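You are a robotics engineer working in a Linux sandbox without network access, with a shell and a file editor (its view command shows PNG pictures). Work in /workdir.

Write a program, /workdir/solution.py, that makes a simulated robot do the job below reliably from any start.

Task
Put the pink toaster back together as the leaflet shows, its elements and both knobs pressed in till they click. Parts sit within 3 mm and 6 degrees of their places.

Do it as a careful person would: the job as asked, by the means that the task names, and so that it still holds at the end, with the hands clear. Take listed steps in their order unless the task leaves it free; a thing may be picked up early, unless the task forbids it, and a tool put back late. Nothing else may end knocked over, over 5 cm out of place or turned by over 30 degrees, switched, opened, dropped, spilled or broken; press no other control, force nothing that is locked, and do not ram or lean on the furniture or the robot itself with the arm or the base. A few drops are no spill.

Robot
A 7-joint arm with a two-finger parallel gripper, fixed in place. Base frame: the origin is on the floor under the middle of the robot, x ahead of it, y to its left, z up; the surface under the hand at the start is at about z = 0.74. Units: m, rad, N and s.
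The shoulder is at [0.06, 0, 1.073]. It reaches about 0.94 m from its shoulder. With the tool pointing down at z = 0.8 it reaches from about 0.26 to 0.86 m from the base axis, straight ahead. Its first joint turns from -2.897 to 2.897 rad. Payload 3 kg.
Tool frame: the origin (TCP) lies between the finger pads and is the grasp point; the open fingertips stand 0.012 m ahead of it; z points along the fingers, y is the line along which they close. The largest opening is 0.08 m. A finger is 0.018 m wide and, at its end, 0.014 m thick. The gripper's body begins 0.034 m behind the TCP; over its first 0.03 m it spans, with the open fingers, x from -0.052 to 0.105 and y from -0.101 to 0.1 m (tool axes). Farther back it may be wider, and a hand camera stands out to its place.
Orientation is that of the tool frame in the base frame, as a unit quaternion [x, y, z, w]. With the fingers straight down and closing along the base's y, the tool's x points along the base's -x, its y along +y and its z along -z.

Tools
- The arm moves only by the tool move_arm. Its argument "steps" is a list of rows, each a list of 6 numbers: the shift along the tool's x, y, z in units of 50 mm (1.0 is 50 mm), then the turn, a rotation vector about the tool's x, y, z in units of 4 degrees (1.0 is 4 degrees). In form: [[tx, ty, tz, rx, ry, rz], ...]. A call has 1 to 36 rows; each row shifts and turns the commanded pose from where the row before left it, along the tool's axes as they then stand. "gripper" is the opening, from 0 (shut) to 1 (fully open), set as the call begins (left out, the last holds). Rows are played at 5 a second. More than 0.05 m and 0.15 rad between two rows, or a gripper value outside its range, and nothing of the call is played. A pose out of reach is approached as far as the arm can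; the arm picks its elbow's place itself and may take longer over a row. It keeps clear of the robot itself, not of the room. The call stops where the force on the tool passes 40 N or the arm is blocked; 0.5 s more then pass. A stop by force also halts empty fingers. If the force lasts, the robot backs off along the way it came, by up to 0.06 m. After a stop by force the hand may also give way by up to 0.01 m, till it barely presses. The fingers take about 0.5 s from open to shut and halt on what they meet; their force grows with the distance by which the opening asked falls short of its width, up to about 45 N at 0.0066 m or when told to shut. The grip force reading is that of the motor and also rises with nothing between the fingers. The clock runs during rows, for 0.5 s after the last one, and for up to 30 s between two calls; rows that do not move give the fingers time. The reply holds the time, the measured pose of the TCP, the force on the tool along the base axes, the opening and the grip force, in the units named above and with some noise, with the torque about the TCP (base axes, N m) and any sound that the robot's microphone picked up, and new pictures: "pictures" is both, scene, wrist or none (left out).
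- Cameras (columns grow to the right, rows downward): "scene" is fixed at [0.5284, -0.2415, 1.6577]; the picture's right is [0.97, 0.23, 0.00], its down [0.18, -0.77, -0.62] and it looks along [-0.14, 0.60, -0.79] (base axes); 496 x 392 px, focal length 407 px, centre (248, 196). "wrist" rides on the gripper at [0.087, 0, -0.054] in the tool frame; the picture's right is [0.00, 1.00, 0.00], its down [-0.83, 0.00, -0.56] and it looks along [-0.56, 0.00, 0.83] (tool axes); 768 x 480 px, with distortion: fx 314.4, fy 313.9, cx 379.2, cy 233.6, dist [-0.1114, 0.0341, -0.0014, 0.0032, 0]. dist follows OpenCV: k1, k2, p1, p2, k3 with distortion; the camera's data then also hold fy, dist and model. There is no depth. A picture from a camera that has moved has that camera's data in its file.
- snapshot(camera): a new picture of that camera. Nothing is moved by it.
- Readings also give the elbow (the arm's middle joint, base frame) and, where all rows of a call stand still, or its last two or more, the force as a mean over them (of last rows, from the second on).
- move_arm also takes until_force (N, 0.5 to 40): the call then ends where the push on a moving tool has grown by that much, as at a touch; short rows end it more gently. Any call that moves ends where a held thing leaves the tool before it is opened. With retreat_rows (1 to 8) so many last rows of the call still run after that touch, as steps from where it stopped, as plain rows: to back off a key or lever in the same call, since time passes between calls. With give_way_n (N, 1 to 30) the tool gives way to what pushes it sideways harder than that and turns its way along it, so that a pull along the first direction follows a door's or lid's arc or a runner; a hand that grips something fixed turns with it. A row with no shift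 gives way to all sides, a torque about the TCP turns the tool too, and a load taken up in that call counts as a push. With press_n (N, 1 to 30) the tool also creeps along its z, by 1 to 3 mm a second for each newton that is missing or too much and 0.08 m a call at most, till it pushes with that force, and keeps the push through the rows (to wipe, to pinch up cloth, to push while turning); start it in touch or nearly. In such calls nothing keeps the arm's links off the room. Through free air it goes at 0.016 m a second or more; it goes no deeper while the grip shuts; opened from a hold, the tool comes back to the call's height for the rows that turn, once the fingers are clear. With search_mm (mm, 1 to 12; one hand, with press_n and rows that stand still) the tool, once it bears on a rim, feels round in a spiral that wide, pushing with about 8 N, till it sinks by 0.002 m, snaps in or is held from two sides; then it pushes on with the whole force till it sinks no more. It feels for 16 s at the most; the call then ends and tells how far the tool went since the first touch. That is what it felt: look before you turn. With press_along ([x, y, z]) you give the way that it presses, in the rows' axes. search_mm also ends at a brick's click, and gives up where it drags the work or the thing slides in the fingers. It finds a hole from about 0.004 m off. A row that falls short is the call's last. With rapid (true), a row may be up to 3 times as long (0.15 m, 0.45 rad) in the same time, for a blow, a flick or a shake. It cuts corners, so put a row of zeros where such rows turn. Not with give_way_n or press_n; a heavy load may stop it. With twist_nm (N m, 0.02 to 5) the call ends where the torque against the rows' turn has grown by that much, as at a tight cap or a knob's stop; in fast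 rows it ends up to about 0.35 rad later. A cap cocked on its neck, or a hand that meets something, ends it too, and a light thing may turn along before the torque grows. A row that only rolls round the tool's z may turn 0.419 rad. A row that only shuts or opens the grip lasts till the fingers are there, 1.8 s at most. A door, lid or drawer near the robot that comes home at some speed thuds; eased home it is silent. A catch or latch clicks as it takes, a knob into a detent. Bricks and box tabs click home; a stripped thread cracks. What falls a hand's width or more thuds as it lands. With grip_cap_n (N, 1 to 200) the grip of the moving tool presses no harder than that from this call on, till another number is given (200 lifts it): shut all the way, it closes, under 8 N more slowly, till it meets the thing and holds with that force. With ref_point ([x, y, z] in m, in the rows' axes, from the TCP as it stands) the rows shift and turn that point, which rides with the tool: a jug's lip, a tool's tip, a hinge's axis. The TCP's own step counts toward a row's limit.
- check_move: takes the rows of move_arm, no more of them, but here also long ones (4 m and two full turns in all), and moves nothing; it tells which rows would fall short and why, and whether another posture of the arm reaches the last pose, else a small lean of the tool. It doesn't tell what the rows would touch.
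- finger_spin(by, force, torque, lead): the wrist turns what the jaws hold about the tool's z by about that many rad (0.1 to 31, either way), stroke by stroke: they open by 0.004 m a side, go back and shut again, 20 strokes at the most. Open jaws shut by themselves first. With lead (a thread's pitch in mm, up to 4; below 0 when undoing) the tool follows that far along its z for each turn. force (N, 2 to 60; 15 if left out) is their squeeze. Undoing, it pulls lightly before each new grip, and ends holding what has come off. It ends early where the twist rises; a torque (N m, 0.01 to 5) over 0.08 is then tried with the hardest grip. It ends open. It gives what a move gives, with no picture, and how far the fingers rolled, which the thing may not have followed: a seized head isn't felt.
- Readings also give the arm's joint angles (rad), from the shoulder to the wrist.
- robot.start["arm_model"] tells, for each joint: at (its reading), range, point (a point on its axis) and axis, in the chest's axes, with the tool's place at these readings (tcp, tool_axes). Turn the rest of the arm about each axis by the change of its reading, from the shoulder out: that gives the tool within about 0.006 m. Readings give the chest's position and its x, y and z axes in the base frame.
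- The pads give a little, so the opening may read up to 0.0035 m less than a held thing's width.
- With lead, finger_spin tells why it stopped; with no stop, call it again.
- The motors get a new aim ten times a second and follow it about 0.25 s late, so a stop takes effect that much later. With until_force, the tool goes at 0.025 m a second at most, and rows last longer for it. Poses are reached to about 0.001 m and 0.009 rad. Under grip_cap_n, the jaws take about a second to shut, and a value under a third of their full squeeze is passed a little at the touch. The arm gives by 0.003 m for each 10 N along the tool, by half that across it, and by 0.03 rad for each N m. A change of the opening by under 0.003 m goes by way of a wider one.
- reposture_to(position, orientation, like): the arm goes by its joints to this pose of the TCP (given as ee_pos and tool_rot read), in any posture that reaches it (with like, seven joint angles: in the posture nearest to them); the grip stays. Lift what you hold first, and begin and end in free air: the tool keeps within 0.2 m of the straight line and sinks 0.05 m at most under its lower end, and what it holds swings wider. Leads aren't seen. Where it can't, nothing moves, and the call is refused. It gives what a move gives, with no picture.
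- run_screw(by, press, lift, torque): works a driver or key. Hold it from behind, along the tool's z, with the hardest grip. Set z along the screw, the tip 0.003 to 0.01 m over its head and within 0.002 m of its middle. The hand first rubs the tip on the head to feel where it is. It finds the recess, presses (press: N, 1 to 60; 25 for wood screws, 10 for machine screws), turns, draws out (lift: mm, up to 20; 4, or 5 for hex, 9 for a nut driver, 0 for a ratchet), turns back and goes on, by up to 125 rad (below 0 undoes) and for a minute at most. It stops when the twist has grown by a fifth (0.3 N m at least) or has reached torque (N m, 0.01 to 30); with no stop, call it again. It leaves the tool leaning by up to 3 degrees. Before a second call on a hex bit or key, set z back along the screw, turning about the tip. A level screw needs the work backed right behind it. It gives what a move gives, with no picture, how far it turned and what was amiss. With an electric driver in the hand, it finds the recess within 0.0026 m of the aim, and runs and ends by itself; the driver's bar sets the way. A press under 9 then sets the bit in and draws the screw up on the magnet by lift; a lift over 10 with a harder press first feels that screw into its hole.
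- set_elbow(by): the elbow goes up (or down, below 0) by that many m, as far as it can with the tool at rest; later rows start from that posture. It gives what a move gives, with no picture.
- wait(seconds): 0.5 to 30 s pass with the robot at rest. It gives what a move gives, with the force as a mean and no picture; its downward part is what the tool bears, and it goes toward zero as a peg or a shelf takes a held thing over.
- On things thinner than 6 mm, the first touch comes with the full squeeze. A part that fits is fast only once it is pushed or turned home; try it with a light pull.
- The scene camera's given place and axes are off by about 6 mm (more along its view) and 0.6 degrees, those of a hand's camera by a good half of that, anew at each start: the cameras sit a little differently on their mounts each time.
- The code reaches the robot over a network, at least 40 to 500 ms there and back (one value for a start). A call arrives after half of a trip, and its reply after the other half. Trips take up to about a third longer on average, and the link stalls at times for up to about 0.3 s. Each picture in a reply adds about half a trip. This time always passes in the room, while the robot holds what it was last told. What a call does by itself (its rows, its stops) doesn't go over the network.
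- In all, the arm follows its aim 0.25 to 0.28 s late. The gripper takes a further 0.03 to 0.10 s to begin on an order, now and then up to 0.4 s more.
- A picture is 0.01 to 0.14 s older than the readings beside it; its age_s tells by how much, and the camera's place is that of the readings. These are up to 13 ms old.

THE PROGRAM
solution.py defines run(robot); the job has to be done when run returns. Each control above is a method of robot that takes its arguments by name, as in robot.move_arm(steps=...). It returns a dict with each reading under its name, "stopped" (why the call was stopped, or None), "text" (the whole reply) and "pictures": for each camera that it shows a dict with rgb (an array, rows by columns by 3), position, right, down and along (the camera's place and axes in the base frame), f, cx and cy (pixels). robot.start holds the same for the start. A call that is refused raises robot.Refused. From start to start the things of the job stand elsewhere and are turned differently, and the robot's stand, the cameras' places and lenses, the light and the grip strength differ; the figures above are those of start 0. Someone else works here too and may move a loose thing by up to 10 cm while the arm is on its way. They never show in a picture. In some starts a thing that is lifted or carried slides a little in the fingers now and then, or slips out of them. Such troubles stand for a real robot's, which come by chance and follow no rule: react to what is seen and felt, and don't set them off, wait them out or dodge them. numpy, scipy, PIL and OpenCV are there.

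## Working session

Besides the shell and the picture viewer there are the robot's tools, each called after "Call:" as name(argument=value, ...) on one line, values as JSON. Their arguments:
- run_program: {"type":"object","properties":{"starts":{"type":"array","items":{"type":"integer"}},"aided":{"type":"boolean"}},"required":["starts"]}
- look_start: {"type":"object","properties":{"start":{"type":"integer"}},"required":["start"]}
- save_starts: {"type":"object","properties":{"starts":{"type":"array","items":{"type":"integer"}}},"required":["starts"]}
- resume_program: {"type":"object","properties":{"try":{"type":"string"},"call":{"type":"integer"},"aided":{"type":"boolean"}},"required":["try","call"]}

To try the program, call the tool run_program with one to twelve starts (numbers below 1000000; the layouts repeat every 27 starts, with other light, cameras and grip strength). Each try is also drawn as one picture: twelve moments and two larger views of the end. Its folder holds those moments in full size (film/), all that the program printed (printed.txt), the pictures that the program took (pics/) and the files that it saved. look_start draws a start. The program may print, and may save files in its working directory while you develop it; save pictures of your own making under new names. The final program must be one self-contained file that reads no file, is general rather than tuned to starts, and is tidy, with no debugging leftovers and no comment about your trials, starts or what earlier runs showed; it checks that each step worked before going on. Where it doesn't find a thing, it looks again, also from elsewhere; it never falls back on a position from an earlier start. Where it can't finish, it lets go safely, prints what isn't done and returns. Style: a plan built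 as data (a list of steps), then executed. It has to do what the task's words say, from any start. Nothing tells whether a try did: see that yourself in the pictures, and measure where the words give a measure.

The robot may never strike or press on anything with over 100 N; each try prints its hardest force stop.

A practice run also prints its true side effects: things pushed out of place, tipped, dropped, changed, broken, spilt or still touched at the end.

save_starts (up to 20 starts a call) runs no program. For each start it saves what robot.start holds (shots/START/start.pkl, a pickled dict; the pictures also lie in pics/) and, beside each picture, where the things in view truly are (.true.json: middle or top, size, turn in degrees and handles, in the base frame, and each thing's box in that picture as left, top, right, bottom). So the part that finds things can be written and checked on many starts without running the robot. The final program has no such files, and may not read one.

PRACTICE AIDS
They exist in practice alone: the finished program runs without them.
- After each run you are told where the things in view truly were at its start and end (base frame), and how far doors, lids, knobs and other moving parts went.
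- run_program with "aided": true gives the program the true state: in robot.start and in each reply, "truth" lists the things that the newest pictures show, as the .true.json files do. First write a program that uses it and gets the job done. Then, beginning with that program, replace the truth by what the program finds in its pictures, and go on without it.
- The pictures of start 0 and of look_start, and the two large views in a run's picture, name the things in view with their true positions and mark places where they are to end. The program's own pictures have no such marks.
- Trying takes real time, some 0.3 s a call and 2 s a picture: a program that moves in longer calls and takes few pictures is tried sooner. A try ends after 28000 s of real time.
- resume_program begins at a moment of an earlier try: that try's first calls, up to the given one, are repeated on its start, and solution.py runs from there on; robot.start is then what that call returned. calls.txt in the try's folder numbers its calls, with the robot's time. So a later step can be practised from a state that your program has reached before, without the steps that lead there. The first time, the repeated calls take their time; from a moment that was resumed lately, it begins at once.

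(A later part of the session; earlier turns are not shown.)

View /workdir/v/a.png

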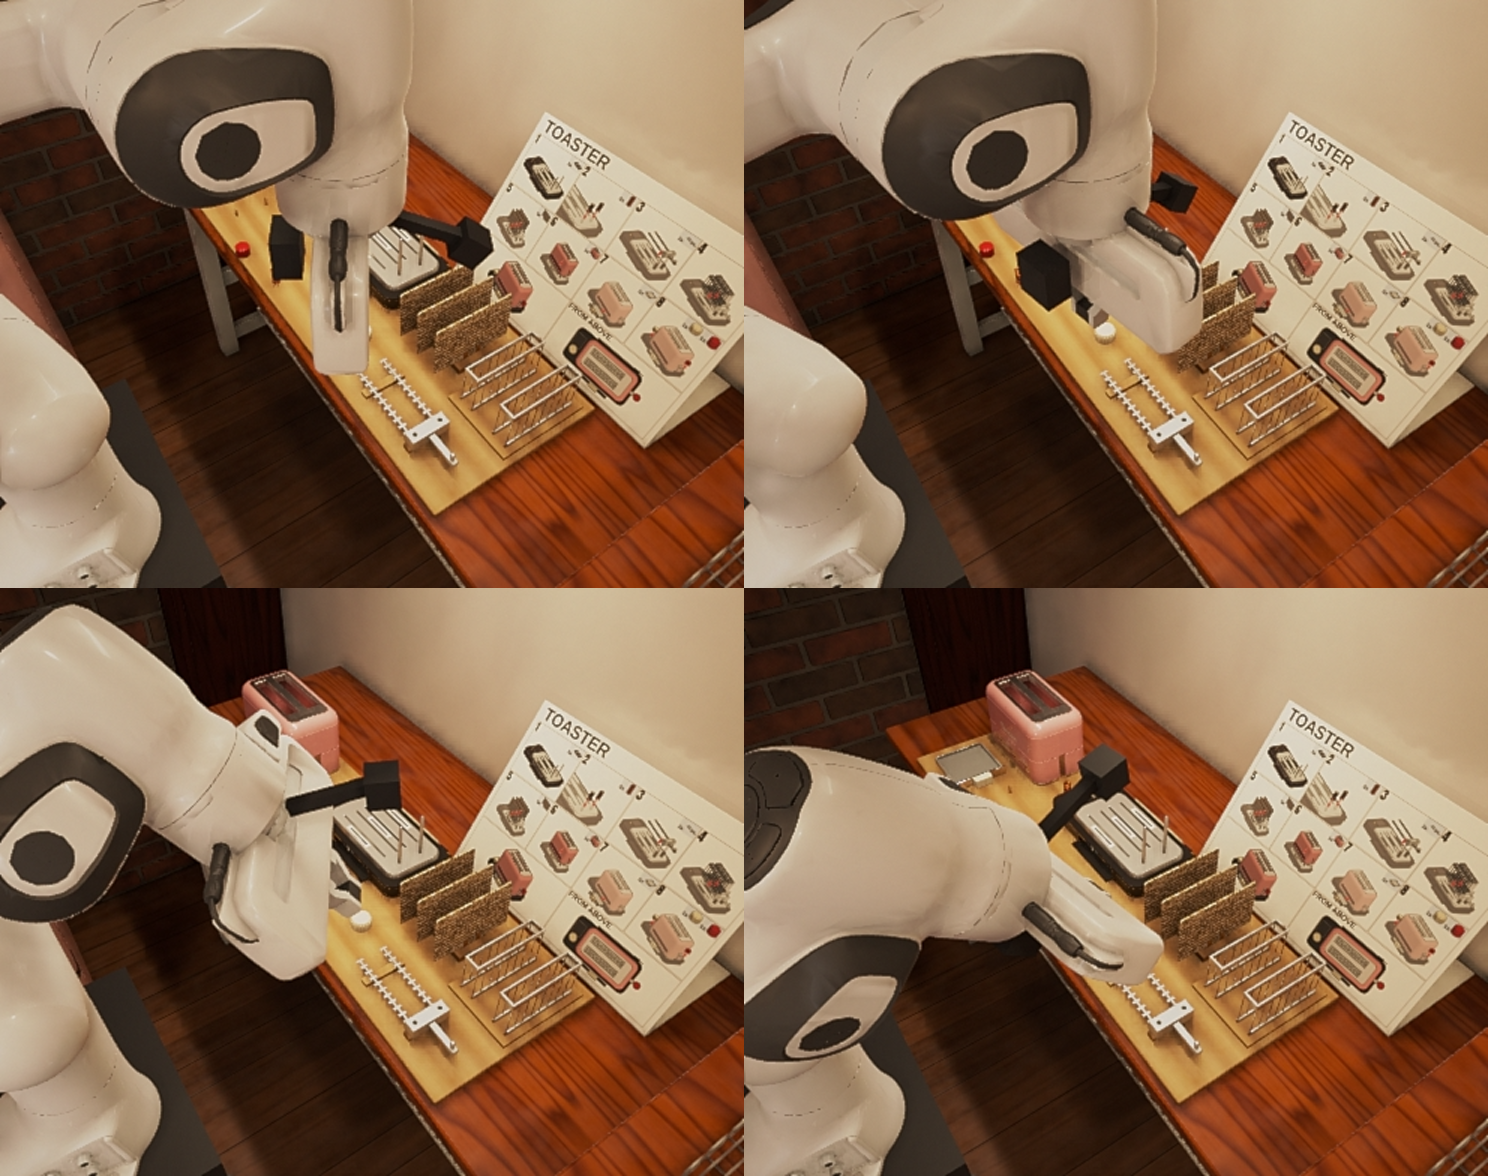

